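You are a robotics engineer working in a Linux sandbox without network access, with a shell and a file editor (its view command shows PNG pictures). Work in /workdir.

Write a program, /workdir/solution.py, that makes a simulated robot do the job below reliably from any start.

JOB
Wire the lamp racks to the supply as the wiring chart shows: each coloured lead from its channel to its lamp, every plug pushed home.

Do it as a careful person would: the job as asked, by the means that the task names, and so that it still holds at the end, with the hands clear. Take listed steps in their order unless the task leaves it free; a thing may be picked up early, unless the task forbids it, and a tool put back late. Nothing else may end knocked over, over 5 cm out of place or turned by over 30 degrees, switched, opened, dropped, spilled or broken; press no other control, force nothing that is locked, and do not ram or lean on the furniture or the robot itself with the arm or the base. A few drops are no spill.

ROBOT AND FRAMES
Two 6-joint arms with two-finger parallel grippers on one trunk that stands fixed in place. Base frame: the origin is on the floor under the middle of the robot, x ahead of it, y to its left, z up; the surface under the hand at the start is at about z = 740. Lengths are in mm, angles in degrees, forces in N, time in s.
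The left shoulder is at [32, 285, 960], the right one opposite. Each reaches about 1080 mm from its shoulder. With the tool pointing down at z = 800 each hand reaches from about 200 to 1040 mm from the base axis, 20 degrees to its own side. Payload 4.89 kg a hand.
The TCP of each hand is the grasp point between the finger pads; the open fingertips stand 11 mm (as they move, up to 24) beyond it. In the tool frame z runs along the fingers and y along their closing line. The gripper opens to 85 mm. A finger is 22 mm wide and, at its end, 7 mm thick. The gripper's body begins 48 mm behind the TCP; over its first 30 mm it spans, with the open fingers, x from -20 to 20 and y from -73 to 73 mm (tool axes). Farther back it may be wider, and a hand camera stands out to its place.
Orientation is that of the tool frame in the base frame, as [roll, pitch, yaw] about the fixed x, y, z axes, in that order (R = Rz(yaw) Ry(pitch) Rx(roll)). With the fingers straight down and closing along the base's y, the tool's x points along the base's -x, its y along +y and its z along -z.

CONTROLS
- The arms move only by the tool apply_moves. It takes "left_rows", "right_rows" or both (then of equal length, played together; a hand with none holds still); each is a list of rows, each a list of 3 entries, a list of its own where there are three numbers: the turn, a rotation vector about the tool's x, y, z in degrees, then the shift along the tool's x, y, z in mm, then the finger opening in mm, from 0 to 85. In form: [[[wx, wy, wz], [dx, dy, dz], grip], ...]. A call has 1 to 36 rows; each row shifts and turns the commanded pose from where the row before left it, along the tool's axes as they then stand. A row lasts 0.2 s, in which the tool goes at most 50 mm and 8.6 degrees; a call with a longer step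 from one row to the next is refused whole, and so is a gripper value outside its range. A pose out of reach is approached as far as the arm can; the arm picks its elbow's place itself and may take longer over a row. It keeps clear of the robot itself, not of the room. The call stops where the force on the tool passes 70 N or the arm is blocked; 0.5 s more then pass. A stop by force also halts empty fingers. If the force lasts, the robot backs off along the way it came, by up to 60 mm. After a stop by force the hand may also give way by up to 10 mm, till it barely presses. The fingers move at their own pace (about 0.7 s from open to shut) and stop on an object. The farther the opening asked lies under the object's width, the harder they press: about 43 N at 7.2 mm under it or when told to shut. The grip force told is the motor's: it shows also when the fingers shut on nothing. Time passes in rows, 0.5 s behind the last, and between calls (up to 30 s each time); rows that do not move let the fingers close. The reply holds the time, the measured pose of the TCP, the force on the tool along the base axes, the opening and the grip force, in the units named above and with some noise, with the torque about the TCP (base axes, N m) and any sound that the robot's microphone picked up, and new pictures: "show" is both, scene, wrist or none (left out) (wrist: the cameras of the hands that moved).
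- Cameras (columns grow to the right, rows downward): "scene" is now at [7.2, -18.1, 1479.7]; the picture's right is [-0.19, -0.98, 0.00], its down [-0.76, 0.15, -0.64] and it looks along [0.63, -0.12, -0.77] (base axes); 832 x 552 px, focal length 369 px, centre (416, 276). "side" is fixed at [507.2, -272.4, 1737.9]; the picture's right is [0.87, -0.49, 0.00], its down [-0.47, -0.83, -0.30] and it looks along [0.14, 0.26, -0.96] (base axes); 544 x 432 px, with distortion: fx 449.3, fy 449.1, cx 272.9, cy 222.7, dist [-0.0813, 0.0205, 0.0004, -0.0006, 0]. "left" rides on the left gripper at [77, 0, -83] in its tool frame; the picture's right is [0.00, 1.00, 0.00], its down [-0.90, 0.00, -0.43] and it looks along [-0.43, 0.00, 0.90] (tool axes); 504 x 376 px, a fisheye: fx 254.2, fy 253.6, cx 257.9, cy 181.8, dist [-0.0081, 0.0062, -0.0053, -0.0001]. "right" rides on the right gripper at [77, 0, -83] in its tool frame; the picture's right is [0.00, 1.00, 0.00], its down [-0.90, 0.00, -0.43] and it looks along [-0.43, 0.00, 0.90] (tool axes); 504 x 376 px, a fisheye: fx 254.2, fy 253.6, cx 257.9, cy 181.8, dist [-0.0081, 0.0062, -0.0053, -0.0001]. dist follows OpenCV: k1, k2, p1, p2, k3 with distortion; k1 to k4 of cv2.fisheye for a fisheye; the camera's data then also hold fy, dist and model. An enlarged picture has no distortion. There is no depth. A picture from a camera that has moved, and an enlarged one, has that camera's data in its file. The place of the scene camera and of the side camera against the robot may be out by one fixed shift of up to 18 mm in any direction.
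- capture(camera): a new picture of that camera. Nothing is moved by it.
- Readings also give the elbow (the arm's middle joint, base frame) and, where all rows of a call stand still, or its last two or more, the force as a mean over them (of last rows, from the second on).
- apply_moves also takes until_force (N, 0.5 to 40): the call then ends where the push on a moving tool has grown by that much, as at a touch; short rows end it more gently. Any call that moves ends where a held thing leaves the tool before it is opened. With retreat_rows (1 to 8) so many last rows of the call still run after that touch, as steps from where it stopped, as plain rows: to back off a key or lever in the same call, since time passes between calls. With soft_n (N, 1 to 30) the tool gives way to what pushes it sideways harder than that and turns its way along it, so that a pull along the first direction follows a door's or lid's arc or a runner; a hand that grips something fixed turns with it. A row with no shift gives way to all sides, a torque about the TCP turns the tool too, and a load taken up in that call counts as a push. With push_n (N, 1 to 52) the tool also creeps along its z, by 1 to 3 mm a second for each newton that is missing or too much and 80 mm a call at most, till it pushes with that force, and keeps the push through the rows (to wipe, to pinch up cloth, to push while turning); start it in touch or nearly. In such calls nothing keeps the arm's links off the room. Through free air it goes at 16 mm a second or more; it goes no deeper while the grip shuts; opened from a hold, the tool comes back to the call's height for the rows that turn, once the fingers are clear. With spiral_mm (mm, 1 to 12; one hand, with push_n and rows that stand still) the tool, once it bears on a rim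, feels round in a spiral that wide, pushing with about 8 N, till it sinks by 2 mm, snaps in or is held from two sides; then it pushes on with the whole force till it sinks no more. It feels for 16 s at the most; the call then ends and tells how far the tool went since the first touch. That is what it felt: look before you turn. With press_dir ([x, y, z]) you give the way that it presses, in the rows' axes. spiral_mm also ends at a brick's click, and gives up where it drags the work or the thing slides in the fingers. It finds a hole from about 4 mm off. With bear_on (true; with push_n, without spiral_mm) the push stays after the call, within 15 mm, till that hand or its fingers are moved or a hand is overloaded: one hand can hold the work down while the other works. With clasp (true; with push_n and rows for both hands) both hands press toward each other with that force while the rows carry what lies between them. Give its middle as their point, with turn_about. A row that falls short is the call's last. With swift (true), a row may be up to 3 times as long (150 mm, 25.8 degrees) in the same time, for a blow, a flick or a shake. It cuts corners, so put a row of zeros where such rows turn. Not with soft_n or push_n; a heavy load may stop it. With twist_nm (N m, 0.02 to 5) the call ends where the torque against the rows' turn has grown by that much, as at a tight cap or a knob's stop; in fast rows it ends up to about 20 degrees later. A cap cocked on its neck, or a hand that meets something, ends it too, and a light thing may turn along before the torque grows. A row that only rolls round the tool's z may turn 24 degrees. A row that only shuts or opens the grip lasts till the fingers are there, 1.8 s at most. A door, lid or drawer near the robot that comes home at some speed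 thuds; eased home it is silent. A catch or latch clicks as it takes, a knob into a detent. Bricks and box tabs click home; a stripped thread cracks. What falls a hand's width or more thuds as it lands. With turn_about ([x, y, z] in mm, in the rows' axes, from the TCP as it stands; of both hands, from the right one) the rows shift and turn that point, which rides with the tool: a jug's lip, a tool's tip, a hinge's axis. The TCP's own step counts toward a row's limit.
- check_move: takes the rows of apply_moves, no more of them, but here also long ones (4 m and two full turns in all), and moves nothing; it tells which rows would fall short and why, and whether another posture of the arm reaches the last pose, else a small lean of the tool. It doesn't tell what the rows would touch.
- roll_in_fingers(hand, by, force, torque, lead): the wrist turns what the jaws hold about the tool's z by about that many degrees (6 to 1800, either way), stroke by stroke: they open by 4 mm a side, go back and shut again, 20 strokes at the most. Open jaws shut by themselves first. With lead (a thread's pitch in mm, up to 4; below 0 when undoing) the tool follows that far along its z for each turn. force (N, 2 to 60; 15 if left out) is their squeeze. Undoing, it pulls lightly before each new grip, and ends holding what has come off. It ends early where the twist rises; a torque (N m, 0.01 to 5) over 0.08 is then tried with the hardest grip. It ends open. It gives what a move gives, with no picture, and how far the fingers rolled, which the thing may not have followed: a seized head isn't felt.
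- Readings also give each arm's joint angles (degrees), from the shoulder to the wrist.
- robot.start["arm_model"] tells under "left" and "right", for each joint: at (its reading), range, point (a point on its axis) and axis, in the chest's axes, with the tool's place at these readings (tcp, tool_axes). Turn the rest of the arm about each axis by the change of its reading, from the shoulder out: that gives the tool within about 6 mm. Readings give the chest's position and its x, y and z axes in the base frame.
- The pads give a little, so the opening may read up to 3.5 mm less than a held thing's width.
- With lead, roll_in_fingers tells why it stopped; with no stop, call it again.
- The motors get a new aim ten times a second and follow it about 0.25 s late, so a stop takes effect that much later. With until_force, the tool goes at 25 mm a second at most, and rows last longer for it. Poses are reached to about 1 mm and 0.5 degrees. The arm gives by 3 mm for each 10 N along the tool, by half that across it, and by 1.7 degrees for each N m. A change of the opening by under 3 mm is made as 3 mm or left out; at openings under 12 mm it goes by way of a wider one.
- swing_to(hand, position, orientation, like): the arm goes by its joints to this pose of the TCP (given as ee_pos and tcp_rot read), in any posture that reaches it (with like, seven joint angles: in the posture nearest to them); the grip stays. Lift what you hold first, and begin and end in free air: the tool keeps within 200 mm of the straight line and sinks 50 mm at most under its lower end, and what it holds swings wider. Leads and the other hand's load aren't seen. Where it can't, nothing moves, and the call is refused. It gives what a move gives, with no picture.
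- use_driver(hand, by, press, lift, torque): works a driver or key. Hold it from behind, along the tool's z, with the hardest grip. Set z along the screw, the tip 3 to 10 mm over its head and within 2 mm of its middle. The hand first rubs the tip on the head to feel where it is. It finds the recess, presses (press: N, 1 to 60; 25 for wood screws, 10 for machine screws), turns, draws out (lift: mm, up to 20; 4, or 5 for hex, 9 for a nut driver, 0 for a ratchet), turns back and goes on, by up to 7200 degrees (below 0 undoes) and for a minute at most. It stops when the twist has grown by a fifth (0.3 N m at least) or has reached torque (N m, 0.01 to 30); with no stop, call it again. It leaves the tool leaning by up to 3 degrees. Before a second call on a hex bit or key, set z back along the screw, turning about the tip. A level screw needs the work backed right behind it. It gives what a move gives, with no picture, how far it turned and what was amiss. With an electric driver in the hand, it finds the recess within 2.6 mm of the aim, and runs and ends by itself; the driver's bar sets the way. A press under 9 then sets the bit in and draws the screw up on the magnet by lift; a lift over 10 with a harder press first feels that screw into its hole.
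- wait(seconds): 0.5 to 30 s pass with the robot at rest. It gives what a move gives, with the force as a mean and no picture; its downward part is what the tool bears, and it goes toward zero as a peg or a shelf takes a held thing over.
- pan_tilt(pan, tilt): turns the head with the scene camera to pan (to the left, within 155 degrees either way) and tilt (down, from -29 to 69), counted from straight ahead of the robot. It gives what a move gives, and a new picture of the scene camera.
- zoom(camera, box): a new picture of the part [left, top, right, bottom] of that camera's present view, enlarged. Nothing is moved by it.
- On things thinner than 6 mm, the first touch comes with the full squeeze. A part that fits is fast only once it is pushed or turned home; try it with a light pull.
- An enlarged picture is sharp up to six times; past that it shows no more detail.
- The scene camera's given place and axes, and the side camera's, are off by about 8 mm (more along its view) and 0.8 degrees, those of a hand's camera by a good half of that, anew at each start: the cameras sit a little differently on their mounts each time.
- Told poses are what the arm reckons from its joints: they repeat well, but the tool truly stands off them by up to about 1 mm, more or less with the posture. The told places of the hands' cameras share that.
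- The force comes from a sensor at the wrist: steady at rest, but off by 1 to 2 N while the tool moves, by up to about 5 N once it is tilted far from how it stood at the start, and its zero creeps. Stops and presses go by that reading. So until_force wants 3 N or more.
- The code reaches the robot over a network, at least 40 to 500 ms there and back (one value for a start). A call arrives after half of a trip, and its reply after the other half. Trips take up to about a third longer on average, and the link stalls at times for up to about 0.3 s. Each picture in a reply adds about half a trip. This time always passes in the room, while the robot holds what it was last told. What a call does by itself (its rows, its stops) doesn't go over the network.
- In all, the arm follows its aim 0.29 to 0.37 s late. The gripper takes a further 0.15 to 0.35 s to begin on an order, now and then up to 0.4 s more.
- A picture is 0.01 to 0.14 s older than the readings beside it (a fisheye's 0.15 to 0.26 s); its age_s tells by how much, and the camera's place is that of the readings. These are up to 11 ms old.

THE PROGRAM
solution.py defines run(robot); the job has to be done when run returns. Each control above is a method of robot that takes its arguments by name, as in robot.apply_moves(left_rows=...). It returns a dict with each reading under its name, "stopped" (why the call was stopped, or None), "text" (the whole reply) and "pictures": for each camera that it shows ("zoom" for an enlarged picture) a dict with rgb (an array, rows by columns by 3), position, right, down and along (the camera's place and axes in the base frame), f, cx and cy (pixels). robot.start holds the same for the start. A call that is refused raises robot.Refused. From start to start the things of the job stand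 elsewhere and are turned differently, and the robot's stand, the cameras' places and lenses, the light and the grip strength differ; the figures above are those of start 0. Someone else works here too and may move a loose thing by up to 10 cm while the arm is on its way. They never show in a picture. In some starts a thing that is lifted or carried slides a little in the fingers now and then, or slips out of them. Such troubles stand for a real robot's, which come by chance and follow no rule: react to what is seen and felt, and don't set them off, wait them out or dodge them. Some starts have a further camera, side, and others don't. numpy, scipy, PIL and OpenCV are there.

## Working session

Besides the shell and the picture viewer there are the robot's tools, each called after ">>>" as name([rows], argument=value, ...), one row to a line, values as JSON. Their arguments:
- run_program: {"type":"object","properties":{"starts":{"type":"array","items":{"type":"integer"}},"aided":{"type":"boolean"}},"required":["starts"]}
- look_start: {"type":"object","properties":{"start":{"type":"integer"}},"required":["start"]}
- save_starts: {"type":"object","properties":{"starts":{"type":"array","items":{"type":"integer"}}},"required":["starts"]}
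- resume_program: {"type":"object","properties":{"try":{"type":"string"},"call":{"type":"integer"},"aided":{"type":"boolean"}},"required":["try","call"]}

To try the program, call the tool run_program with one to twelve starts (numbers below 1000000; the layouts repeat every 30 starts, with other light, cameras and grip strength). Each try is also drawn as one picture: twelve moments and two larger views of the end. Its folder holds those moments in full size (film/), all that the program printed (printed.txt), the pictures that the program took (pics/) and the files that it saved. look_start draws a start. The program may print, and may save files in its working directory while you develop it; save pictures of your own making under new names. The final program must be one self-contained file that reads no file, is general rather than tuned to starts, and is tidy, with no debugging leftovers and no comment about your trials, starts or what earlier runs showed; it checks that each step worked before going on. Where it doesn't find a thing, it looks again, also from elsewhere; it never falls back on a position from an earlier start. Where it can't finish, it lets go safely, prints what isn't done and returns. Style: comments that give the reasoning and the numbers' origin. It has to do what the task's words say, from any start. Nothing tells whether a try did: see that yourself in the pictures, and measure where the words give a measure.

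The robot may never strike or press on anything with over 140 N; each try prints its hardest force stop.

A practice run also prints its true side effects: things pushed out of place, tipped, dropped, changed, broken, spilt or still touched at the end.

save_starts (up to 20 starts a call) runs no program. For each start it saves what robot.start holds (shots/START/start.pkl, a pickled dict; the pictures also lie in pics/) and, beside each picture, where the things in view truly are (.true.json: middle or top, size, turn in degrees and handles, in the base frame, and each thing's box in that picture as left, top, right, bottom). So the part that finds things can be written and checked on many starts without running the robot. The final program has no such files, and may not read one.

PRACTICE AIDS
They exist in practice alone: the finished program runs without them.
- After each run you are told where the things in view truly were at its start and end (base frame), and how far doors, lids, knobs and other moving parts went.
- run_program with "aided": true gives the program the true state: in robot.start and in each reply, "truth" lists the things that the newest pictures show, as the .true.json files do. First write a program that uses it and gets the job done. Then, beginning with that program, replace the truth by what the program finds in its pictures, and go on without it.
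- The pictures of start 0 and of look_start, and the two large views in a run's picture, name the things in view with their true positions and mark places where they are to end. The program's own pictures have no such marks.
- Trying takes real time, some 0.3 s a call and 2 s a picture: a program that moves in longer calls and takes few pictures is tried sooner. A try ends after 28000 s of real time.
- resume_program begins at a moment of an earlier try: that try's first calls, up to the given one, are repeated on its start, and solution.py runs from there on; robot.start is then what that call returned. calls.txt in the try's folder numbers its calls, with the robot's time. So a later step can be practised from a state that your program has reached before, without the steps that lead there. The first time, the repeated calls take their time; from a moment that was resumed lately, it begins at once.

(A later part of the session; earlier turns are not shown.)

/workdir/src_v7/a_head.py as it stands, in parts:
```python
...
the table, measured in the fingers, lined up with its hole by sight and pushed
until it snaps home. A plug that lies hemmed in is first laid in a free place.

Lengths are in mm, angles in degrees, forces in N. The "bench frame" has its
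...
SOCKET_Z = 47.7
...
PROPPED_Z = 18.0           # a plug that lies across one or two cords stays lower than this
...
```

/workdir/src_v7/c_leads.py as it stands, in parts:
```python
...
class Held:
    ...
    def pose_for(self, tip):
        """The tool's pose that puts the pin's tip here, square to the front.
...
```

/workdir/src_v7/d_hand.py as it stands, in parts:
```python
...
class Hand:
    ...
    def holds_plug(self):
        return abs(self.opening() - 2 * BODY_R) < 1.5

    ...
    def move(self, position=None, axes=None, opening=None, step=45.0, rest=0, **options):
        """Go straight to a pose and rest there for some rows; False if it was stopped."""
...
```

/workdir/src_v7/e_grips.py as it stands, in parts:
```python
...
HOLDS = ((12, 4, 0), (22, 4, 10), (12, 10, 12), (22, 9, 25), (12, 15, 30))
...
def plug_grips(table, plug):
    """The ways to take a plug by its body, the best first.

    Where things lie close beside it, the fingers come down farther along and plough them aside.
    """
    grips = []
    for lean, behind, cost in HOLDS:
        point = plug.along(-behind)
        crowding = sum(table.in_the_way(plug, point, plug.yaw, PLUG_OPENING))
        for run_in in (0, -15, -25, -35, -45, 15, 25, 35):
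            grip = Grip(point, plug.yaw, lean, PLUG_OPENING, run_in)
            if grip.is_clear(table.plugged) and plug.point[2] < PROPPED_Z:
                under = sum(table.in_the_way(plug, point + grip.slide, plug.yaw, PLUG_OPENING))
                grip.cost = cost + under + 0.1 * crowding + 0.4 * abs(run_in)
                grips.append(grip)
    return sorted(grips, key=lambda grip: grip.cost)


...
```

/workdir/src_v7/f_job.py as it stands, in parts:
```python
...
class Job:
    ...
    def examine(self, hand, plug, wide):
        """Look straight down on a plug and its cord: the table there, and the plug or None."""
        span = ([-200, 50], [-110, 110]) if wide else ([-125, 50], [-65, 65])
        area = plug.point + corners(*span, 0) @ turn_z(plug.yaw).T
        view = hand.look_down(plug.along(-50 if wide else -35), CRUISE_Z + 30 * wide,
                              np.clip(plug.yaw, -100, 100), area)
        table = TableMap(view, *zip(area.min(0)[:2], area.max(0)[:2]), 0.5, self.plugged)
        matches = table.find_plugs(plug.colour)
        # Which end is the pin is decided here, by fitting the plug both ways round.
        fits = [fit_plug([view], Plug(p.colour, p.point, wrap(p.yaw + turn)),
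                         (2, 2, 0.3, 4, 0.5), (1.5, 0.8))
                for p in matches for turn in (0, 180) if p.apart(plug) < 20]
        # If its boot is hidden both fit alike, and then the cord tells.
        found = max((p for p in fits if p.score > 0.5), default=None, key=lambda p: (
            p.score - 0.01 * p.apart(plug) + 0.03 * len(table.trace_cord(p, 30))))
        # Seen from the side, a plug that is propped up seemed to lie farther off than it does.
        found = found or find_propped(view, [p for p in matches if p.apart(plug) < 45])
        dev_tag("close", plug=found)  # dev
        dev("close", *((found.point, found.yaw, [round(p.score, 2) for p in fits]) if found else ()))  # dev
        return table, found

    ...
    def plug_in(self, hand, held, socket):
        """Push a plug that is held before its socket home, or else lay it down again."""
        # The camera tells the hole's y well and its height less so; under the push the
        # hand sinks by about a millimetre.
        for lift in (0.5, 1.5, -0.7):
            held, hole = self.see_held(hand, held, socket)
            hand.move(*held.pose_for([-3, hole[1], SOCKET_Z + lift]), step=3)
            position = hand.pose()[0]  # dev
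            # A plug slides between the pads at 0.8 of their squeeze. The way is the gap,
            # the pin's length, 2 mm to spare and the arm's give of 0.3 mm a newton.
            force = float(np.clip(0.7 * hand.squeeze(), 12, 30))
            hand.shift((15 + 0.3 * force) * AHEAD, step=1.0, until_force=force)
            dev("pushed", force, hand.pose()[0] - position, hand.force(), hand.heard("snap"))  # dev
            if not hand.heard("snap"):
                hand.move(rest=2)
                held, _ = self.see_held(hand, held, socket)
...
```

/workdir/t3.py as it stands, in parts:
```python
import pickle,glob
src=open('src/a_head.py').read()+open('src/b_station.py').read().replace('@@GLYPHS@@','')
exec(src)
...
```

```bash
cd /workdir && python3 - <<'E'
def sub(f,a,b,n=1):
    s=open(f).read(); assert s.count(a)==n,(f,a,s.count(a)); open(f,'w').write(s.replace(a,b))
a='src/a_head.py'; c='src/c_leads.py'; d='src/d_hand.py'; e='src/e_grips.py'; f='src/f_job.py'
sub(a,'''until it snaps home. A plug that lies hemmed in is first laid in a free place.
''','''until it snaps home. A plug that lies hemmed in is first towed free by its cord.
At the end every plug is looked at again, and pressed if it stands off its socket.
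''')
sub(e,'''    grips = []
    for lean, behind, cost in HOLDS:
''','''    if plug.point[2] > PROPPED_Z:
        return []
    grips = []
    for lean, behind, cost in HOLDS:
''')
sub(e,' and plug.point[2] < PROPPED_Z:',':')
sub(f,'''            hand.move(*held.pose_for([-3, hole[1], SOCKET_Z + lift]), step=3)
''','''            lined_up = hand.move(*held.pose_for([-3, hole[1], SOCKET_Z + lift]), step=3)
            if not (lined_up and hand.holds_plug()):
                break
''')
sub(f,'''        # Which end is the pin is decided here, by fitting the plug both ways round.
''','''        # Which end is the pin is decided here, by fitting the plug both ways round.
        # If its boot is hidden both fit alike, and then the cord tells.
''')
sub(f,'''        # If its boot is hidden both fit alike, and then the cord tells.
        found =''','''        found =''')
sub(f,'''        # Seen from the side, a plug that is propped up seemed to lie farther off than it does.
''','''        # The survey looks from the side, and so misplaces a plug that is propped up.
''')
E
python3 build.py final && awk 'length>100{print FILENAME": "FNR}' solution.py; grep -n -i "dev\b\|dev_\|trial\|start [0-9]\|open(\|pickle\|truth\|TODO" solution.py; python3 -m pyflakes solution.py 2>&1 | head -3; python3 - <<'E'
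import ast,re,collections
s=open('/workdir/solution.py').read(); t=ast.parse(s)
used=collections.Counter([n.id for n in ast.walk(t) if isinstance(n,ast.Name) and isinstance(n.ctx,ast.Load)]+[n.attr for n in ast.walk(t) if isinstance(n,ast.Attribute) and isinstance(n.ctx,ast.Load)])
for n in ast.walk(t):
    if isinstance(n,(ast.FunctionDef,ast.ClassDef)) and not used[n.name] and not n.name.startswith('__'): print('unused def',n.name)
    if isinstance(n,ast.alias) and not used[n.asname or n.name]: print('unused import',n.name)
    if isinstance(n,ast.Attribute) and isinstance(n.ctx,ast.Store) and not used[n.attr]: print('unused attr',n.attr)
    if isinstance(n,ast.FunctionDef):
        L={m.id for m in ast.walk(n) if isinstance(m,ast.Name) and isinstance(m.ctx,ast.Load)}
        for m in ast.walk(n):
            if isinstance(m,ast.Name) and isinstance(m.ctx,ast.Store) and m.id not in L and m.id!='_': print('unused local',n.name,m.id)
        for a in n.args.args:
            if a.arg not in L and a.arg!='self': print('unused arg',n.name,a.arg)
for n in t.body:
    if isinstance(n,ast.Assign):
        for m in ast.walk(n.targets[0]):
            if isinstance(m,ast.Name) and not used[m.id]: print('unused const',m.id)
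E
sed -n '/^def cord_grips/,$p' solution.py | sed -n '1,330p'
```

```text
1446 lines
python3.13: No module named pyflakes
unused def run
unused local __init__ share
unused local __init__ share
def cord_grips(table, plug):
    """The ways to take a lead by its boot or cord, the best first."""
    grips = []
    spots = [(plug.along(BOOT_END), plug.yaw)] + table.trace_cord(plug)[1::2]
    for number, (point, yaw) in enumerate(spots):
        yaw = (yaw + 90) % 180 - 90
        # Best is the spot nearest to the plug where the cord has come down to the table.
        remote = abs(10 * number - (plug.point[2] - BODY_R))
        # Near the fronts the wide gripper only fits if it is turned and leans toward them.
        for skew, lean, room in product((0, np.clip(-yaw, -30, 30)), (0, 22), (0, 12)):
            opening = CORD_OPENING + room + 2 * FINGER_HALF * abs(np.tan(np.radians(skew)))
            grip = Grip(np.r_[point[:2], CORD_R], yaw + skew, lean, opening)
            if grip.is_clear(table.plugged) and point[0] > 30 - TABLE_DEPTH:
                under, grip.bycatch = table.in_the_way(plug, point, grip.yaw, opening)
                grip.cost = under + 0.3 * (grip.bycatch + abs(skew) + lean + room) + 0.4 * remote
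                grips.append(grip)
    return sorted(grips, key=lambda grip: grip.cost)


def tows(table, plug, grip, inward, tries):
    """(cost, shift, turn) of the short moves by the cord that may free a plug for a grip.

    `inward` points to the lead's other end if that is plugged in, and is zero if not.
    """
    # A plug that is still here after some tries springs back all the way from a short move.
    stretch = 1 + 0.3 * min(tries, 4)
    others = table.all_but(plug)
    turn = -np.sign(plug.yaw) * 45 * (abs(plug.yaw) > 70)
    # A mere turn springs back; a plug that points at the robot is swung round on its cord.
    swing = heading(plug.yaw + 2 * turn) * (abs(plug.yaw) > WRIST_TURN)
    fingers = corners(np.arange(-14, 15, 2), np.arange(-19, 20, 2), 0)
    plans = [(1000, -40 * AHEAD, 0)]
    for way, length in product(range(0, 360, 20), (30, 50, 70)):
        shift = length * heading(way)
        end = Grip(grip.point + stretch * shift, grip.yaw + turn, grip.lean, CORD_OPENING)
        if not end.is_clear(table.plugged) or end.point[0] < 50 - TABLE_DEPTH:
            continue
        # The cord's spring takes back about a third of the way.
        point = grip.point + 0.65 * shift + turn_z(turn) @ (plug.point - grip.point)
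        swept = np.linspace(grip.point, end.point, 8)[:, None] + 0.6 * fingers
        cost = (300 * table.at(others, point + fingers @ turn_z(plug.yaw + turn).T).mean()
                + 150 * table.at(others, swept).mean() + 0.3 * length
                # A cord pulls its plug better than it pushes it, and resists a tighter bend.
                + 0.3 * shift @ plug.axis + max(shift @ inward, 0) - 1.5 * shift @ swing
                # A plugged-in cord that is caught as well only gives sideways.
                + (grip.bycatch > 25) * abs(shift @ heading(grip.yaw))
                # 85 mm from the fronts the gripper fits in any direction.
                + 2 * max(point[0] + 85, 0) + 2 * max(abs(point[1]) - BOX_END, 0))
        plans.append((cost, stretch * shift, turn))
    return plans


# -------------------------------------------------------------------- the job

PATIENCE = 24              # tries in a row that may bring no further plug in
ARCH_DEPTH = 175.0         # how far from the fronts a plugged-in lead comes to lie

# Where a hand's camera looks for loose plugs: x, y to the hand's own side, the TCP's height.
# The first place shows the hand's whole half; the others see round what hides a plug.
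VIEWPOINTS = ((-168, 170, 260), (-130, 300, 200), (-130, 30, 200), (-110, 170, 200),
              (-240, 260, 220), (-240, 60, 220), (-168, -100, 260))


class Job:
    def __init__(self, robot):
        self.robot = robot
        self.hands = [Hand(robot, "left"), Hand(robot, "right")]
        self.chart = {}                        # colour: (channel, lamp)
        self.plugged = {}                      # socket: colour, for each pin in a socket
        self.home = set()                      # the sockets whose plugs were last seen home
        self.presses = Counter()               # socket: how often the inspection pressed its plug
        self.unsure = False                    # a plug was left in its socket without a snap
        self.tries = []                        # (colour, place) of each try at a loose plug
        self.blocked = []                      # places where the fingers didn't get down
        self.missed = set()                    # the colours whose last grip came to nothing
        self.chance = np.random.default_rng(0)

    def make_way(self, hand=None):
        for other in self.hands:
            if other is not hand:
                other.park()

    # ---- finding the bench

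    def enlarge(self, scene, points):
        return View(self.robot.zoom(camera="scene", box=scene.box(points))["pictures"]["zoom"])

    def find_bench(self, pan, tilt, spread):
        """Find the row of sockets with the head camera and read the chart over it."""
        self.make_way()
        scene = View(self.robot.pan_tilt(pan=pan, tilt=tilt)["pictures"]["scene"])
        level = TABLE_Z + SOCKET_Z
        points = np.zeros((0, 3))
        # All that the arms reach, in two halves so that the rings come out large enough.
        for half in ((-480 - spread, 60), (-60, 480 + spread)):
            area = corners([600 - spread, 980 + spread], half, level) @ turn_z(pan).T
            view = self.enlarge(scene, area)
            points = np.vstack([points, view.hit(find_rings(view), 2, level)])
        rings = name_rings(points, 4)
        # No shifted copy of the pattern matches more than 7 of its 12 sockets.
        if len(rings) < 8:
            return False
        step, middle = np.polyfit([SOCKET_Y[n] for n in rings], points[list(rings.values()), :2], 1)
        origin, frame = np.r_[middle, TABLE_Z], turn_z(np.degrees(np.arctan2(-step[0], step[1])))
        area = chart_plane(*np.meshgrid([-230.0, 230.0], [40.0, 400.0])).reshape(-1, 3)
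        view = self.enlarge(scene, origin + area @ frame.T)
        self.chart = read_chart(view.seen_from(origin, frame))
        # The row's known length corrects the camera's error in height.
        eye, scale = scene.position[:2], np.hypot(*step)
        for hand in self.hands:
            hand.origin, hand.frame = np.r_[eye + (middle - eye) / scale, TABLE_Z], frame
        return bool(self.chart)

    def calibrate(self, hand):
        self.make_way(hand)
        return hand.calibrate()

    def get_bearings(self):
        return any(self.find_bench(*gaze) and all(self.calibrate(hand) for hand in self.hands)
                   for gaze in ((0, 44, 0), (0, 38, 120), (-15, 44, 60), (15, 44, 60), (0, 50, 30)))

    # ---- choosing a plug

    def open_sockets(self, colour):
        """This lead's sockets that are still empty, from left to right."""
        return sorted((s for s in self.chart[colour] if s not in self.plugged),
                      key=lambda s: -SOCKET_Y[s])

    def colours_of(self, hand):
        """The unfinished leads that go to the rack on this hand's side."""
        return [colour for colour, (_, lamp) in self.chart.items()
                if SOCKET_Y[lamp] * hand.side > 0 and self.open_sockets(colour)]

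    def tries_at(self, plug):
        return sum(colour == plug.colour and np.linalg.norm(place - plug.point) < 20
                   for colour, place in self.tries)

    def survey(self, hand, viewpoint):
        x, y, height = np.multiply(viewpoint, [1, hand.side, 1])
        self.make_way(hand)
        area = corners([20 - TABLE_DEPTH, 10], [y - height, y + height], 0)
        view = hand.look_down(np.array([x, y, 0]), height, 0, area)
        return TableMap(view, (15 - TABLE_DEPTH, 0), (y - 300, y + 300), 1.0, self.plugged)

    def tangle(self, order, loose):
        """The cost of the hooks to be expected if the leads are plugged in in this order.

        A plug that lies inside an arch and goes to a socket outside it drags the arch
        along by its cord. That matters most where the span leaves the arch no slack.
        """
        cost = 0
        for number, colour in enumerate(order):
            low, high = sorted(SOCKET_Y[socket] for socket in self.chart[colour])
            hooks = sum(plug.colour in order[number + 1:] and plug.point[0] > -ARCH_DEPTH
                        and low < plug.point[1] < high and not low < SOCKET_Y[socket] < high
                        for plug, socket in loose)
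            cost += hooks * (100 + 4 * max(high - low - 150, 0))
        return cost

    def options(self, hand, table, least):
        """(cost, hand, plug, socket) for each loose plug of this hand's leads."""
        colours, loose = self.colours_of(hand), []
        for colour in colours:
            sockets = self.open_sockets(colour)
            plugs = sorted((p for p in table.find_plugs(colour) if p.score > least),
                           key=lambda p: 0.05 * self.tries_at(p) - p.score)[:len(sockets)]
            # Left plug to left socket, so that the lead doesn't cross itself.
            # If only one plug shows, it may be either.
            loose += zip(2 * sorted(plugs, key=lambda p: -p.point[1]), sockets)
        for plug, socket in loose:
            grips, sockets = plug_grips(table, plug), self.open_sockets(plug.colour)
            cost = 4 * min(grips[0].cost if grips else np.inf, 100) + 150 * self.tries_at(plug)
            # Leads near the fronts go first, before others are plugged in over them.
            cost -= max(other.point[0] for other, _ in loose if other.colour == plug.colour)
            if len(sockets) == 1:
                cost -= 700
            else:
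                # A lead is a springy U, and its other plug trails behind. Drawn away
                # from that plug, the U opens and leaves it lying within reach. Drawn
                # across it, the lead traps that plug, which is worse than a tow now.
                outward = (SOCKET_Y[socket] - plug.point[1]) * (1 if socket == sockets[0] else -1)
                cost += np.interp(outward, (-60, 0, 70), (450, 140, 0))
                cost += min(self.tangle(order, loose) for order in permutations(colours)
                            if order[0] == plug.colour)
            yield cost, hand, plug, socket

    def choose(self):
        """The (hand, plug, socket) to go on with, or None if no loose plug shows anywhere."""
        hands = [hand for hand in self.hands if self.colours_of(hand)]
        hands.sort(key=lambda hand: min(len(self.open_sockets(c)) for c in self.colours_of(hand)))
        options = []
        for number, viewpoint in enumerate(VIEWPOINTS):
            for hand in hands:
                table = self.survey(hand, viewpoint)
                options += self.options(hand, table, 0.65 if number else 0.75)
                # Only the second plug of a lead costs less than nothing.
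                if any(cost < 0 for cost, *_ in options):
                    break
            # A plug that has stood up to many tries may be a false one: look further.
            if any(self.tries_at(plug) < 4 + 3 * number for _, _, plug, _ in options):
                break
        if not options:
            return None
        _, hand, plug, socket = min(options, key=lambda option: option[0])
        if hand.overreach(plug.point) > 0:
            way = plug.point, socket_point(socket)
            hand = min(self.hands, key=lambda hand: max(map(hand.overreach, way)))
        return hand, plug, socket

    # ---- taking hold

    def examine(self, hand, plug, wide):
        """Look straight down on a plug and its cord: the table there, and the plug or None."""
        span = ([-200, 50], [-110, 110]) if wide else ([-125, 50], [-65, 65])
        area = plug.point + corners(*span, 0) @ turn_z(plug.yaw).T
        view = hand.look_down(plug.along(-50 if wide else -35), CRUISE_Z + 30 * wide,
                              np.clip(plug.yaw, -100, 100), area)
        table = TableMap(view, *zip(area.min(0)[:2], area.max(0)[:2]), 0.5, self.plugged)
        matches = table.find_plugs(plug.colour)
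        # Which end is the pin is decided here, by fitting the plug both ways round.
        # If its boot is hidden both fit alike, and then the cord tells.
        fits = [fit_plug([view], Plug(p.colour, p.point, wrap(p.yaw + turn)),
                         (2, 2, 0.3, 4, 0.5), (1.5, 0.8))
                for p in matches for turn in (0, 180) if p.apart(plug) < 20]
        found = max((p for p in fits if p.score > 0.5), default=None, key=lambda p: (
            p.score - 0.01 * p.apart(plug) + 0.03 * len(table.trace_cord(p, 30))))
        # The survey looks from the side, and so misplaces a plug that is propped up.
        found = found or find_propped(view, [p for p in matches if p.apart(plug) < 45])
        return table, found

    def reach(self, hand, grip):
        """Bring the open fingers down to a grip; False if they met something on the way."""
        landing = grip.landing
        # Down to 62 mm over the table the fingertips are above all cords.
        if not (hand.move(np.r_[landing[:2], CRUISE_Z], grip.axes, grip.opening, rest=1)
                and hand.move(landing + 62 * UP, grip.axes, step=30)):
            return False
        high = hand.touch_down(landing, grip.axes)
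        # The table is felt within 1.5 mm of its place; a cord under a finger adds 4.
        if high > 2.5:
            self.blocked.append(landing)
            return False
        hand.move(landing + (high + 0.5) * UP, grip.axes, rest=0 if grip.run_in else 2)
        return not grip.run_in or hand.shift(-grip.slide, step=4, rest=2, until_force=6)

    def pick(self, hand, table, plug, grip):
        """Take a plug by its body; returns it as it sits in the fingers, or None."""
        if not self.reach(hand, grip):
            return None
        view = hand.look(plug.point + corners([-35, 35], [-22, 22], 0) @ turn_z(plug.yaw).T)
        seen = fit_plug([table.view, view], plug, (2, 2, 2, 3, 5), (2.0, 1.2, 0.7))
        if seen.score < 0.75:
            # The plug may have been shoved, and then only the new view counts.
            seen = find_plug(view, plug, (3, 3, 0.5, 8, 1))
            if seen.score < 0.5:
                return None
            along = heading(grip.yaw)
            hand.shift((seen.point - plug.point) @ along * along, step=3, until_force=6)
        opening = hand.set_opening(0)
        # A cord caught beside the plug shows in the opening.
        return Held(seen, *hand.pose()) if abs(opening - 2 * BODY_R) < 0.8 else None

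    def withdraw(self, hand, grip):
        """Let go and leave; fingers that slid in under the sockets first slide out again."""
        hand.set_opening(grip.opening + 2)
        position = hand.pose()[0]
        if grip.run_in < 0 and position[2] < grip.position[2] + 5:
            hand.feel(np.r_[grip.landing[:2], position[2] + 1])
        hand.rise()

    def tow(self, hand, grip, shift, turn, aside):
        """Move a plug that can't be taken where it lies by its cord."""
        if (self.reach(hand, grip) and hand.set_opening(0) > CORD_R - 0.5
                and not hand.feel(hand.pose()[0] + shift + 3 * UP, turn_z(turn) @ grip.axes)):
            # A plugged-in cord is caught as well. Between loosened fingers it slides
            # while the plug is swept aside, and then it springs back alone.
            hand.set_opening(hand.opening() + 4)
            hand.feel(hand.pose()[0] + aside)
        self.withdraw(hand, grip)

    def carry(self, hand, held, grip, socket):
        """Bring the pin 10 mm before its hole; False if the lead snagged or the plug was lost."""
        before, axes = held.pose_for(socket_point(socket) - 10 * AHEAD)
        out = hand.pose()[0] + 2 * UP + (grip.slide if grip.run_in < 0 else 0)
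        # The way leads over the plugged-in cords, and so far from the fronts
        # that a plug which slips out can be taken up again.
        high = before[2] + 28
        lift = [out] * (grip.run_in < 0) + [np.r_[min(out[0], -75), out[1], high]]
        if not all(hand.feel(position, grip.axes) for position in lift):
            return False
        hand.feel(np.r_[-80, before[1], high], axes)
        # A cord that has hooked another and draws tight here slackens again toward the fronts.
        return (abs(hand.pose()[0][1] - before[1]) < 22 and hand.feel(before, axes, rest=2)
                and hand.holds_plug())

    def put_down(self, hand):
        """Lay what the fingers hold on the table, away from the fronts, and let go."""
        if CORD_R < hand.opening() < 2 * BODY_R + 5:
            position, axes = hand.pose()
            hand.feel(np.r_[min(position[0], -100), position[1:]])
            hand.touch_down(np.r_[hand.pose()[0][:2], FINGER_TIP + 6], axes)
        self.let_go(hand)

    def let_go(self, hand):
        hand.set_opening(PLUG_OPENING)
        hand.rise()

    def attempt(self, hand, plug, socket):
        """One try at one plug: into its socket if it can be gripped, else to a better place."""
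        tries = self.tries_at(plug)
        self.tries.append((plug.colour, plug.point))

        def doubt():
            # What came to nothing here before is not just repeated.
            return 6 * tries * self.chance.normal()

        def risk(grip):
            apart = np.linalg.norm(np.reshape(self.blocked, (-1, 3)) - grip.landing, axis=1)
            return grip.cost + 50 * np.sum(apart < 10) + doubt()

        for wide in (False, True):
            table, found = self.examine(hand, plug, wide)
            # A plug that showed from the side may be covered from straight above.
            if found is None and not (table.at(table.taken, plug.along([-9, 0, 9])).min() > 0.5
                                      and (plug.score > 0.8 or tries)):
                continue
            plug = found or plug
            grips, pulls = plug_grips(table, plug), cord_grips(table, plug)
            # 70 is a cord that lies right across under a finger.
            if pulls and (not grips or grips[0].cost > max(70, pulls[0].cost)
```

```bash
cd /workdir && rm -rf src_v8 && cp -r src src_v8 && cp solution.py final_v8.py && md5sum solution.py
```

```text
4373df973ebcc72e1053602546915800  solution.py
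```

>>> run_program(starts=[3000,3031,3062,3093,3125,3156,3187,3219,3250,3283,3314,3348])

```text
start 3000: the program ran to its end; ended at 811 s after 315 calls; force stops 0; side effects: none; picture: runs/035_start3000/film.png
truly, at the start (base frame, mm): red lead middle [582.0, 110.0, 745.0]; red plug middle [700.0, 126.0, 746.0], turned -92.0 degrees; red plug middle [687.0, 71.0, 747.0], turned -100.0 degrees; yellow lead middle [532.0, 176.0, 743.0]; yellow plug middle [620.0, 251.0, 746.0], turned -64.0 degrees; yellow plug middle [645.0, 201.0, 746.0], turned -64.0 degrees; blue lead middle [624.0, 40.0, 743.0]; blue plug middle [733.0, 7.0, 746.0], turned -125.0 degrees; blue plug middle [707.0, -44.0, 746.0], turned -121.0 degrees; green lead middle [612.0, -257.0, 743.0]; green plug middle [717.0, -210.0, 746.0], turned -80.0 degrees; green plug middle [727.0, -266.0, 746.0], turned -80.0 degrees; white lead middle [533.0, -129.0, 743.0]; white plug middle [632.0, -71.0, 746.0], turned -74.0 degrees; white plug middle [648.0, -124.0, 746.0], turned -74.0 degrees; black lead middle [553.0, -338.0, 743.0]
truly, at the end (base frame, mm): red lead middle [684.0, 145.0, 778.0]; red plug middle [766.0, 235.0, 787.0], turned -90.0 degrees; red plug middle [766.0, 41.0, 788.0], turned -93.0 degrees; yellow lead middle [659.0, 70.0, 766.0]; yellow plug middle [766.0, 125.0, 788.0], turned -90.0 degrees; yellow plug middle [766.0, -3.0, 788.0], turned -92.0 degrees; blue lead middle [671.0, 66.0, 770.0]; blue plug middle [766.0, 180.0, 788.0], turned -90.0 degrees; blue plug middle [766.0, -48.0, 788.0], turned -90.0 degrees; green lead middle [664.0, -178.0, 768.0]; green plug middle [766.0, -92.0, 788.0], turned -90.0 degrees; green plug middle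 [766.0, -265.0, 788.0], turned -90.0 degrees; white lead middle [673.0, -256.0, 772.0]; white plug middle [766.0, -136.0, 788.0], turned -90.0 degrees; white plug middle [766.0, -375.0, 788.0], turned -90.0 degrees; black lead middle [660.0, -249.0, 766.0]
All twelve plugs are home.

start 3031: the program ran to its end; ended at 787 s after 334 calls; force stops 0; side effects: none; picture: runs/035_start3031/film.png
truly, at the start (base frame, mm): red lead middle [601.0, 233.0, 743.0]; red plug middle [702.0, 299.0, 746.0], turned -69.0 degrees; red plug middle [713.0, 235.0, 746.0], turned -73.0 degrees; yellow lead middle [659.0, 298.0, 744.0]; yellow plug middle [777.0, 333.0, 746.0], turned -81.0 degrees; yellow plug middle [763.0, 267.0, 746.0], turned -90.0 degrees; blue lead middle [650.0, 146.0, 743.0]; blue plug middle [759.0, 181.0, 746.0], turned -86.0 degrees; blue plug middle [763.0, 125.0, 746.0], turned -86.0 degrees; green lead middle [673.0, -79.0, 743.0]; green plug middle [789.0, -79.0, 746.0], turned -104.0 degrees; green plug middle [775.0, -133.0, 746.0], turned -104.0 degrees; white lead middle [665.0, 41.0, 743.0]; white plug middle [778.0, 60.0, 746.0], turned -95.0 degrees; white plug middle [774.0, 4.0, 746.0], turned -95.0 degrees; black lead middle [669.0, -235.0, 743.0]
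truly, at the end (base frame, mm): red lead middle [716.0, 289.0, 765.0]; red plug middle [816.0, 385.0, 788.0], turned -89.0 degrees; red plug middle [816.0, 190.0, 788.0], turned -90.0 degrees; yellow lead middle [713.0, 216.0, 760.0]; yellow plug middle [816.0, 275.0, 788.0], turned -90.0 degrees; yellow plug middle [816.0, 146.0, 787.0], turned -90.0 degrees; blue lead middle [722.0, 215.0, 767.0]; blue plug middle [816.0, 329.0, 787.0], turned -89.0 degrees; blue plug middle [816.0, 102.0, 788.0], turned -90.0 degrees; green lead middle [714.0, -27.0, 765.0]; green plug middle [816.0, 58.0, 788.0], turned -90.0 degrees; green plug middle [816.0, -115.0, 788.0], turned -90.0 degrees; white lead middle [723.0, -104.0, 771.0]; white plug middle [816.0, 14.0, 788.0], turned -90.0 degrees; white plug middle [816.0, -225.0, 788.0], turned -91.0 degrees; black lead middle [710.0, -101.0, 764.0]
All twelve plugs are home.

start 3062: the program ran to its end; ended at 711 s after 284 calls; force stops 0; side effects: none; picture: runs/035_start3062/film.png
truly, at the start (base frame, mm): red lead middle [645.0, 119.0, 745.0]; red plug middle [745.0, 169.0, 746.0], turned -77.0 degrees; red plug middle [764.0, 119.0, 746.0], turned -82.0 degrees; yellow lead middle [690.0, 262.0, 743.0]; yellow plug middle [799.0, 301.0, 746.0], turned -84.0 degrees; yellow plug middle [805.0, 245.0, 746.0], turned -84.0 degrees; blue lead middle [636.0, 70.0, 743.0]; blue plug middle [752.0, 59.0, 746.0], turned -105.0 degrees; blue plug middle [731.0, 7.0, 746.0], turned -110.0 degrees; green lead middle [610.0, -195.0, 743.0]; green plug middle [717.0, -150.0, 747.0], turned -80.0 degrees; green plug middle [725.0, -205.0, 746.0], turned -82.0 degrees; white lead middle [718.0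, -141.0, 743.0]; white plug middle [834.0, -134.0, 746.0], turned -101.0 degrees; white plug middle [823.0, -189.0, 746.0], turned -101.0 degrees; black lead middle [656.0, -309.0, 743.0]
truly, at the end (base frame, mm): red lead middle [766.0, 187.0, 765.0]; red plug middle [866.0, 285.0, 788.0], turned -90.0 degrees; red plug middle [866.0, 90.0, 788.0], turned -90.0 degrees; yellow lead middle [759.0, 111.0, 766.0]; yellow plug middle [866.0, 175.0, 788.0], turned -90.0 degrees; yellow plug middle [866.0, 46.0, 788.0], turned -90.0 degrees; blue lead middle [775.0, 112.0, 781.0]; blue plug middle [866.0, 2.0, 788.0], turned 90.0 degrees; blue plug middle [866.0, 230.0, 788.0], turned -90.0 degrees; green lead middle [764.0, -133.0, 764.0]; green plug middle [866.0, -43.0, 788.0], turned -89.0 degrees; green plug middle [866.0, -215.0, 788.0], turned -89.0 degrees; white lead middle [774.0, -203.0, 768.0]; white plug middle [866.0, -86.0, 788.0], turned -90.0 degrees; white plug middle [866.0, -325.0, 788.0], turned -90.0 degrees; black lead middle [760.0, -199.0, 766.0]
All twelve plugs are home.

start 3093: the program ran to its end; ended at 930 s after 356 calls; force stops 0; side effects: none; picture: runs/035_start3093/film.png
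truly, at the start (base frame, mm): red lead middle [548.0, 64.0, 743.0]; red plug middle [650.0, 119.0, 746.0], turned -76.0 degrees; red plug middle [664.0, 65.0, 746.0], turned -76.0 degrees; yellow lead middle [507.0, 184.0, 743.0]; yellow plug middle [604.0, 247.0, 746.0], turned -71.0 degrees; yellow plug middle [622.0, 194.0, 746.0], turned -71.0 degrees; blue lead middle [619.0, 13.0, 743.0]; blue plug middle [739.0, 26.0, 746.0], turned -115.0 degrees; blue plug middle [715.0, -25.0, 746.0], turned -115.0 degrees; green lead middle [619.0, -279.0, 743.0]; green plug middle [727.0, -238.0, 746.0], turned -83.0 degrees; green plug middle [733.0, -294.0, 746.0], turned -83.0 degrees; white lead middle [536.0, -126.0, 743.0]; white plug middle [640.0, -77.0, 746.0], turned -79.0 degrees; white plug middle [651.0, -132.0, 746.0], turned -79.0 degrees; black lead middle [639.0, -484.0, 743.0]
truly, at the end (base frame, mm): red lead middle [667.0, 137.0, 765.0]; red plug middle [766.0, 235.0, 788.0], turned -90.0 degrees; red plug middle [766.0, 40.0, 788.0], turned -90.0 degrees; yellow lead middle [660.0, 58.0, 767.0]; yellow plug middle [766.0, 125.0, 788.0], turned -90.0 degrees; yellow plug middle [766.0, -4.0, 788.0], turned -89.0 degrees; blue lead middle [674.0, 59.0, 767.0]; blue plug middle [766.0, 180.0, 788.0], turned -90.0 degrees; blue plug middle [766.0, -48.0, 788.0], turned -90.0 degrees; green lead middle [663.0, -178.0, 766.0]; green plug middle [766.0, -92.0, 788.0], turned -90.0 degrees; green plug middle [766.0, -265.0, 788.0], turned -90.0 degrees; white lead middle [673.0, -256.0, 772.0]; white plug middle [766.0, -136.0, 788.0], turned -90.0 degrees; white plug middle [766.0, -375.0, 788.0], turned -90.0 degrees; black lead middle [660.0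, -249.0, 765.0]
All twelve plugs are home.

start 3125: the program ran to its end; ended at 777 s after 310 calls; force stops 0; side effects: none; picture: runs/035_start3125/film.png
truly, at the start (base frame, mm): red lead middle [621.0, 158.0, 743.0]; red plug middle [729.0, 200.0, 746.0], turned -83.0 degrees; red plug middle [736.0, 144.0, 746.0], turned -83.0 degrees; yellow lead middle [649.0, 261.0, 743.0]; yellow plug middle [757.0, 301.0, 746.0], turned -84.0 degrees; yellow plug middle [763.0, 245.0, 746.0], turned -84.0 degrees; blue lead middle [628.0, 51.0, 743.0]; blue plug middle [743.0, 58.0, 746.0], turned -100.0 degrees; blue plug middle [733.0, 3.0, 746.0], turned -100.0 degrees; green lead middle [564.0, -176.0, 743.0]; green plug middle [670.0, -130.0, 747.0], turned -81.0 degrees; green plug middle [679.0, -186.0, 746.0], turned -81.0 degrees; white lead middle [714.0, -145.0, 743.0]; white plug middle [783.0, -180.0, 746.0], turned -91.0 degrees; white plug middle [782.0, -236.0, 746.0], turned -91.0 degrees; black lead middle [566.0, -304.0, 743.0]
truly, at the end (base frame, mm): red lead middle [716.0, 190.0, 764.0]; red plug middle [816.0, 285.0, 788.0], turned -90.0 degrees; red plug middle [816.0, 90.0, 787.0], turned -90.0 degrees; yellow lead middle [709.0, 111.0, 765.0]; yellow plug middle [816.0, 175.0, 788.0], turned -90.0 degrees; yellow plug middle [816.0, 46.0, 788.0], turned -90.0 degrees; blue lead middle [721.0, 116.0, 769.0]; blue plug middle [816.0, 230.0, 788.0], turned -91.0 degrees; blue plug middle [816.0, 2.0, 788.0], turned -90.0 degrees; green lead middle [715.0, -142.0, 765.0]; green plug middle [815.0, -43.0, 788.0], turned -88.0 degrees; green plug middle [816.0, -215.0, 788.0], turned -90.0 degrees; white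 lead middle [731.0, -194.0, 765.0]; white plug middle [816.0, -87.0, 787.0], turned -89.0 degrees; white plug middle [816.0, -325.0, 788.0], turned -90.0 degrees; black lead middle [710.0, -200.0, 765.0]
All twelve plugs are home.

start 3156: the program ran to its end; ended at 881 s after 321 calls; force stops 0; side effects: none; picture: runs/035_start3156/film.png
truly, at the start (base frame, mm): red lead middle [667.0, 58.0, 743.0]; red plug middle [768.0, 115.0, 746.0], turned -75.0 degrees; red plug middle [783.0, 61.0, 746.0], turned -75.0 degrees; yellow lead middle [682.0, 255.0, 743.0]; yellow plug middle [798.0, 247.0, 746.0], turned -108.0 degrees; yellow plug middle [780.0, 194.0, 746.0], turned -108.0 degrees; blue lead middle [694.0, -71.0, 743.0]; blue plug middle [772.0, 9.0, 746.0], turned -53.0 degrees; blue plug middle [805.0, -36.0, 746.0], turned -53.0 degrees; green lead middle [594.0, -167.0, 743.0]; green plug middle [701.0, -124.0, 746.0], turned -82.0 degrees; green plug middle [709.0, -179.0, 746.0], turned -82.0 degrees; white lead middle [694.0, -234.0, 743.0]; white plug middle [778.0, -154.0, 746.0], turned -60.0 degrees; white plug middle [805.0, -203.0, 746.0], turned -61.0 degrees; black lead middle [593.0, -380.0, 743.0]
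truly, at the end (base frame, mm): red lead middle [766.0, 138.0, 765.0]; red plug middle [866.0, 235.0, 788.0], turned -90.0 degrees; red plug middle [866.0, 40.0, 788.0], turned -90.0 degrees; yellow lead middle [759.0, 61.0, 766.0]; yellow plug middle [866.0, 125.0, 788.0], turned -90.0 degrees; yellow plug middle [866.0, -4.0, 788.0], turned -90.0 degrees; blue lead middle [770.0, 67.0, 769.0]; blue plug middle [866.0, 180.0, 788.0], turned -90.0 degrees; blue plug middle [866.0, -48.0, 788.0], turned -90.0 degrees; green lead middle [764.0, -180.0, 766.0]; green plug middle [866.0, -92.0, 788.0], turned -90.0 degrees; green plug middle [866.0, -265.0, 788.0], turned -90.0 degrees; white lead middle [775.0, -256.0, 766.0]; white plug middle [866.0, -136.0, 788.0], turned -90.0 degrees; white plug middle [866.0, -375.0, 788.0], turned -90.0 degrees; black lead middle [760.0, -249.0, 765.0]
All twelve plugs are home.

start 3187: the program ran to its end; ended at 848 s after 347 calls; force stops 0; side effects: none; picture: runs/035_start3187/film.png
truly, at the start (base frame, mm): red lead middle [675.0, 48.0, 743.0]; red plug middle [788.0, 68.0, 746.0], turned -94.0 degrees; red plug middle [784.0, 12.0, 746.0], turned -94.0 degrees; yellow lead middle [567.0, 117.0, 742.0]; yellow plug middle [675.0, 158.0, 746.0], turned -83.0 degrees; yellow plug middle [682.0, 103.0, 746.0], turned -83.0 degrees; blue lead middle [664.0, -33.0, 743.0]; blue plug middle [778.0, -49.0, 746.0], turned -112.0 degrees; blue plug middle [757.0, -101.0, 746.0], turned -112.0 degrees; green lead middle [628.0, -273.0, 743.0]; green plug middle [743.0, -281.0, 746.0], turned -108.0 degrees; green plug middle [726.0, -334.0, 747.0], turned -108.0 degrees; white lead middle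 [669.0, -158.0, 743.0]; white plug middle [785.0, -150.0, 746.0], turned -100.0 degrees; white plug middle [775.0, -205.0, 746.0], turned -100.0 degrees; black lead middle [733.0, -375.0, 743.0]
truly, at the end (base frame, mm): red lead middle [766.0, 88.0, 765.0]; red plug middle [866.0, 185.0, 788.0], turned -89.0 degrees; red plug middle [866.0, -10.0, 788.0], turned -90.0 degrees; yellow lead middle [759.0, 8.0, 765.0]; yellow plug middle [866.0, 75.0, 788.0], turned -90.0 degrees; yellow plug middle [865.0, -55.0, 788.0], turned -88.0 degrees; blue lead middle [772.0, 16.0, 767.0]; blue plug middle [866.0, 130.0, 788.0], turned -89.0 degrees; blue plug middle [866.0, -98.0, 788.0], turned -90.0 degrees; green lead middle [765.0, -227.0, 762.0]; green plug middle [865.0, -142.0, 788.0], turned -90.0 degrees; green plug middle [866.0, -315.0, 787.0], turned -91.0 degrees; white lead middle [772.0, -307.0, 770.0]; white plug middle [865.0, -187.0, 788.0], turned -87.0 degrees; white plug middle [866.0, -425.0, 788.0], turned -90.0 degrees; black lead middle [762.0, -305.0, 764.0]
All twelve plugs are home.

start 3219: the program ran to its end; ended at 979 s after 374 calls; force stops 0; side effects: none; picture: runs/035_start3219/film.png
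truly, at the start (base frame, mm): red lead middle [512.0, 120.0, 743.0]; red plug middle [590.0, 205.0, 746.0], turned -57.0 degrees; red plug middle [621.0, 158.0, 746.0], turned -57.0 degrees; yellow lead middle [455.0, 273.0, 743.0]; yellow plug middle [563.0, 315.0, 746.0], turned -83.0 degrees; yellow plug middle [570.0, 259.0, 746.0], turned -83.0 degrees; blue lead middle [585.0, -8.0, 743.0]; blue plug middle [688.0, 43.0, 746.0], turned -78.0 degrees; blue plug middle [700.0, -12.0, 746.0], turned -78.0 degrees; green lead middle [466.0, -83.0, 743.0]; green plug middle [581.0, -99.0, 746.0], turned -112.0 degrees; green plug middle [559.0, -151.0, 746.0], turned -112.0 degrees; white lead middle [571.0, -191.0, 746.0]; white plug middle [653.0, -115.0, 746.0], turned -58.0 degrees; white plug middle [683.0, -163.0, 746.0], turned -58.0 degrees; black lead middle [447.0, -176.0, 743.0]
truly, at the end (base frame, mm): red lead middle [639.0, 236.0, 772.0]; red plug middle [716.0, 140.0, 788.0], turned -91.0 degrees; red plug middle [716.0, 335.0, 788.0], turned -90.0 degrees; yellow lead middle [615.0, 151.0, 771.0]; yellow plug middle [716.0, 225.0, 788.0], turned -90.0 degrees; yellow plug middle [716.0, 96.0, 788.0], turned -90.0 degrees; blue lead middle [622.0, 163.0, 769.0]; blue plug middle [716.0, 280.0, 788.0], turned -90.0 degrees; blue plug middle [716.0, 52.0, 788.0], turned -90.0 degrees; green lead middle [616.0, -91.0, 772.0]; green plug middle [716.0, 8.0, 788.0], turned -89.0 degrees; green plug middle [716.0, -165.0, 788.0], turned -90.0 degrees; white lead middle [625.0, -152.0, 765.0]; white plug middle [716.0, -36.0, 788.0], turned -90.0 degrees; white plug middle [716.0, -275.0, 788.0], turned -90.0 degrees; black lead middle [610.0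, -149.0, 766.0]
All twelve plugs are home.

start 3250: the program ran to its end; ended at 813 s after 336 calls; force stops 0; side effects: none; picture: runs/035_start3250/film.png
truly, at the start (base frame, mm): red lead middle [616.0, 324.0, 744.0]; red plug middle [729.0, 297.0, 747.0], turned -117.0 degrees; red plug middle [703.0, 248.0, 746.0], turned -114.0 degrees; yellow lead middle [650.0, 358.0, 743.0]; yellow plug middle [737.0, 433.0, 746.0], turned -69.0 degrees; yellow plug middle [763.0, 383.0, 746.0], turned -62.0 degrees; blue lead middle [645.0, 134.0, 743.0]; blue plug middle [757.0, 161.0, 746.0], turned -91.0 degrees; blue plug middle [756.0, 104.0, 746.0], turned -91.0 degrees; green lead middle [639.0, -150.0, 743.0]; green plug middle [733.0, -83.0, 746.0], turned -69.0 degrees; green plug middle [753.0, -136.0, 746.0], turned -69.0 degrees; white lead middle [606.0, 24.0, 743.0]; white plug middle [722.0, 23.0, 746.0], turned -105.0 degrees; white plug middle [708.0, -31.0, 746.0], turned -105.0 degrees; black lead middle [575.0, -261.0, 743.0]
truly, at the end (base frame, mm): red lead middle [720.0, 286.0, 774.0]; red plug middle [816.0, 385.0, 788.0], turned 90.0 degrees; red plug middle [816.0, 190.0, 788.0], turned 89.0 degrees; yellow lead middle [721.0, 246.0, 768.0]; yellow plug middle [816.0, 275.0, 788.0], turned -90.0 degrees; yellow plug middle [816.0, 146.0, 788.0], turned -90.0 degrees; blue lead middle [721.0, 217.0, 769.0]; blue plug middle [816.0, 330.0, 788.0], turned -90.0 degrees; blue plug middle [816.0, 102.0, 788.0], turned -90.0 degrees; green lead middle [714.0, -30.0, 765.0]; green plug middle [816.0, 58.0, 788.0], turned -90.0 degrees; green plug middle [816.0, -115.0, 788.0], turned -90.0 degrees; white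 lead middle [724.0, -102.0, 768.0]; white plug middle [816.0, 14.0, 788.0], turned -90.0 degrees; white plug middle [815.0, -225.0, 787.0], turned -91.0 degrees; black lead middle [710.0, -99.0, 766.0]
All twelve plugs are home.

start 3283: the program ran to its end; ended at 1202 s after 517 calls; force stops 0; side effects: none; picture: runs/035_start3283/film.png
truly, at the start (base frame, mm): red lead middle [657.0, 81.0, 743.0]; red plug middle [734.0, 165.0, 746.0], turned -62.0 degrees; red plug middle [768.0, 121.0, 746.0], turned -57.0 degrees; yellow lead middle [633.0, 241.0, 743.0]; yellow plug middle [741.0, 285.0, 746.0], turned -82.0 degrees; yellow plug middle [748.0, 229.0, 746.0], turned -82.0 degrees; blue lead middle [666.0, 32.0, 745.0]; blue plug middle [787.0, 26.0, 746.0], turned -100.0 degrees; blue plug middle [764.0, -9.0, 746.0], turned -98.0 degrees; green lead middle [650.0, -226.0, 743.0]; green plug middle [749.0, -165.0, 746.0], turned -73.0 degrees; green plug middle [764.0, -219.0, 747.0], turned -72.0 degrees; white lead middle [724.0, -83.0, 743.0]; white plug middle [840.0, -87.0, 746.0], turned -106.0 degrees; white plug middle [824.0, -141.0, 746.0], turned -106.0 degrees; black lead middle [722.0, -246.0, 744.0]
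truly, at the end (base frame, mm): red lead middle [767.0, 187.0, 765.0]; red plug middle [866.0, 285.0, 788.0], turned -90.0 degrees; red plug middle [866.0, 90.0, 788.0], turned -90.0 degrees; yellow lead middle [759.0, 110.0, 766.0]; yellow plug middle [866.0, 175.0, 788.0], turned -90.0 degrees; yellow plug middle [866.0, 46.0, 788.0], turned -89.0 degrees; blue lead middle [772.0, 117.0, 768.0]; blue plug middle [866.0, 230.0, 788.0], turned -90.0 degrees; blue plug middle [866.0, 2.0, 788.0], turned -90.0 degrees; green lead middle [765.0, -124.0, 767.0]; green plug middle [866.0, -43.0, 788.0], turned -89.0 degrees; green plug middle [866.0, -215.0, 787.0], turned -90.0 degrees; white lead middle [788.0, -198.0, 786.0]; white plug middle [866.0, -86.0, 788.0], turned -90.0 degrees; white plug middle [866.0, -325.0, 788.0], turned -91.0 degrees; black lead middle [789.0, -203.0, 783.0]
All twelve plugs are home.

start 3314: the program ran to its end; ended at 753 s after 297 calls; force stops 0; side effects: none; picture: runs/035_start3314/film.png
truly, at the start (base frame, mm): red lead middle [655.0, 217.0, 743.0]; red plug middle [771.0, 216.0, 746.0], turned -105.0 degrees; red plug middle [756.0, 162.0, 746.0], turned -105.0 degrees; yellow lead middle [660.0, 329.0, 743.0]; yellow plug middle [769.0, 367.0, 746.0], turned -84.0 degrees; yellow plug middle [774.0, 312.0, 746.0], turned -84.0 degrees; blue lead middle [601.0, 69.0, 743.0]; blue plug middle [706.0, 118.0, 746.0], turned -79.0 degrees; blue plug middle [716.0, 63.0, 746.0], turned -79.0 degrees; green lead middle [648.0, -114.0, 743.0]; green plug middle [761.0, -92.0, 746.0], turned -93.0 degrees; green plug middle [758.0, -148.0, 746.0], turned -93.0 degrees; white lead middle [641.0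, -34.0, 743.0]; white plug middle [748.0, 9.0, 746.0], turned -82.0 degrees; white plug middle [756.0, -47.0, 746.0], turned -82.0 degrees; black lead middle [569.0, -177.0, 743.0]
truly, at the end (base frame, mm): red lead middle [716.0, 237.0, 765.0]; red plug middle [816.0, 335.0, 787.0], turned -90.0 degrees; red plug middle [816.0, 140.0, 788.0], turned -90.0 degrees; yellow lead middle [710.0, 170.0, 768.0]; yellow plug middle [816.0, 225.0, 788.0], turned -90.0 degrees; yellow plug middle [816.0, 96.0, 788.0], turned -91.0 degrees; blue lead middle [722.0, 167.0, 769.0]; blue plug middle [816.0, 280.0, 788.0], turned -90.0 degrees; blue plug middle [816.0, 52.0, 788.0], turned -90.0 degrees; green lead middle [717.0, -76.0, 774.0]; green plug middle [815.0, 8.0, 788.0], turned -89.0 degrees; green plug middle [816.0, -165.0, 788.0], turned -90.0 degrees; white lead middle [725.0, -153.0, 767.0]; white plug middle [816.0, -36.0, 788.0], turned -90.0 degrees; white plug middle [816.0, -275.0, 788.0], turned -90.0 degrees; black lead middle [710.0, -149.0, 766.0]
All twelve plugs are home.

start 3348: the program ran to its end; ended at 889 s after 357 calls; force stops 0; side effects: none; picture: runs/035_start3348/film.png
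truly, at the start (base frame, mm): red lead middle [597.0, 87.0, 743.0]; red plug middle [697.0, 146.0, 747.0], turned -74.0 degrees; red plug middle [712.0, 92.0, 746.0], turned -74.0 degrees; yellow lead middle [685.0, 137.0, 743.0]; yellow plug middle [794.0, 177.0, 746.0], turned -84.0 degrees; yellow plug middle [800.0, 122.0, 746.0], turned -84.0 degrees; blue lead middle [655.0, -30.0, 743.0]; blue plug middle [743.0, 45.0, 746.0], turned -63.0 degrees; blue plug middle [768.0, -5.0, 746.0], turned -63.0 degrees; green lead middle [639.0, -197.0, 743.0]; green plug middle [740.0, -141.0, 746.0], turned -75.0 degrees; green plug middle [755.0, -195.0, 746.0], turned -75.0 degrees; white lead middle [732.0, -92.0, 743.0]; white plug middle [845.0, -72.0, 746.0], turned -94.0 degrees; white plug middle [841.0, -128.0, 746.0], turned -94.0 degrees; black lead middle [686.0, -293.0, 743.0]
truly, at the end (base frame, mm): red lead middle [768.0, 176.0, 766.0]; red plug middle [866.0, 285.0, 788.0], turned -90.0 degrees; red plug middle [866.0, 90.0, 788.0], turned -90.0 degrees; yellow lead middle [769.0, 144.0, 767.0]; yellow plug middle [866.0, 175.0, 787.0], turned -92.0 degrees; yellow plug middle [866.0, 46.0, 788.0], turned -90.0 degrees; blue lead middle [770.0, 119.0, 770.0]; blue plug middle [866.0, 229.0, 788.0], turned -88.0 degrees; blue plug middle [866.0, 2.0, 788.0], turned -91.0 degrees; green lead middle [764.0, -128.0, 765.0]; green plug middle [866.0, -42.0, 788.0], turned -90.0 degrees; green plug middle [866.0, -215.0, 788.0], turned -90.0 degrees; white lead middle [773.0, -206.0, 769.0]; white plug middle [866.0, -87.0, 788.0], turned -89.0 degrees; white plug middle [866.0, -325.0, 787.0], turned -92.0 degrees; black lead middle [760.0, -197.0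, 765.0]
All twelve plugs are home.
```

```bash
cd /workdir; cat > last.py <<'E'
import glob,sys,cv2,numpy as np
rows=[]
for r in sorted(glob.glob('runs/'+sys.argv[1]+'*')):
    P=sorted(glob.glob(r+'/pics/*.png'))[-2:]
    ims=[cv2.imread(p) for p in P]; ims=[cv2.resize(i,(300,300)) for i in ims]
    im=np.hstack(ims); cv2.putText(im,r.split('start')[1],(4,18),0,0.6,(0,255,255),2); rows.append(im)
while len(rows)%3: rows.append(0*rows[0])
cv2.imwrite('v/a.png',np.vstack([np.hstack(rows[i:i+3]) for i in range(0,len(rows),3)]))
E
python3 last.py 035; ls runs/035_start3283 runs/035_start3283/pics | head -14; head -3 runs/035_start3283/calls.txt
```

```text
runs/035_start3283:
calls.txt
film
film.png
pics
printed.txt
solution.py

runs/035_start3283/pics:
000_left.json
000_left.png
000_right.json
000_right.png
000_scene.json
1 2.5 s apply_moves
2 5.0 s apply_moves
3 6.1 s pan_tilt
```

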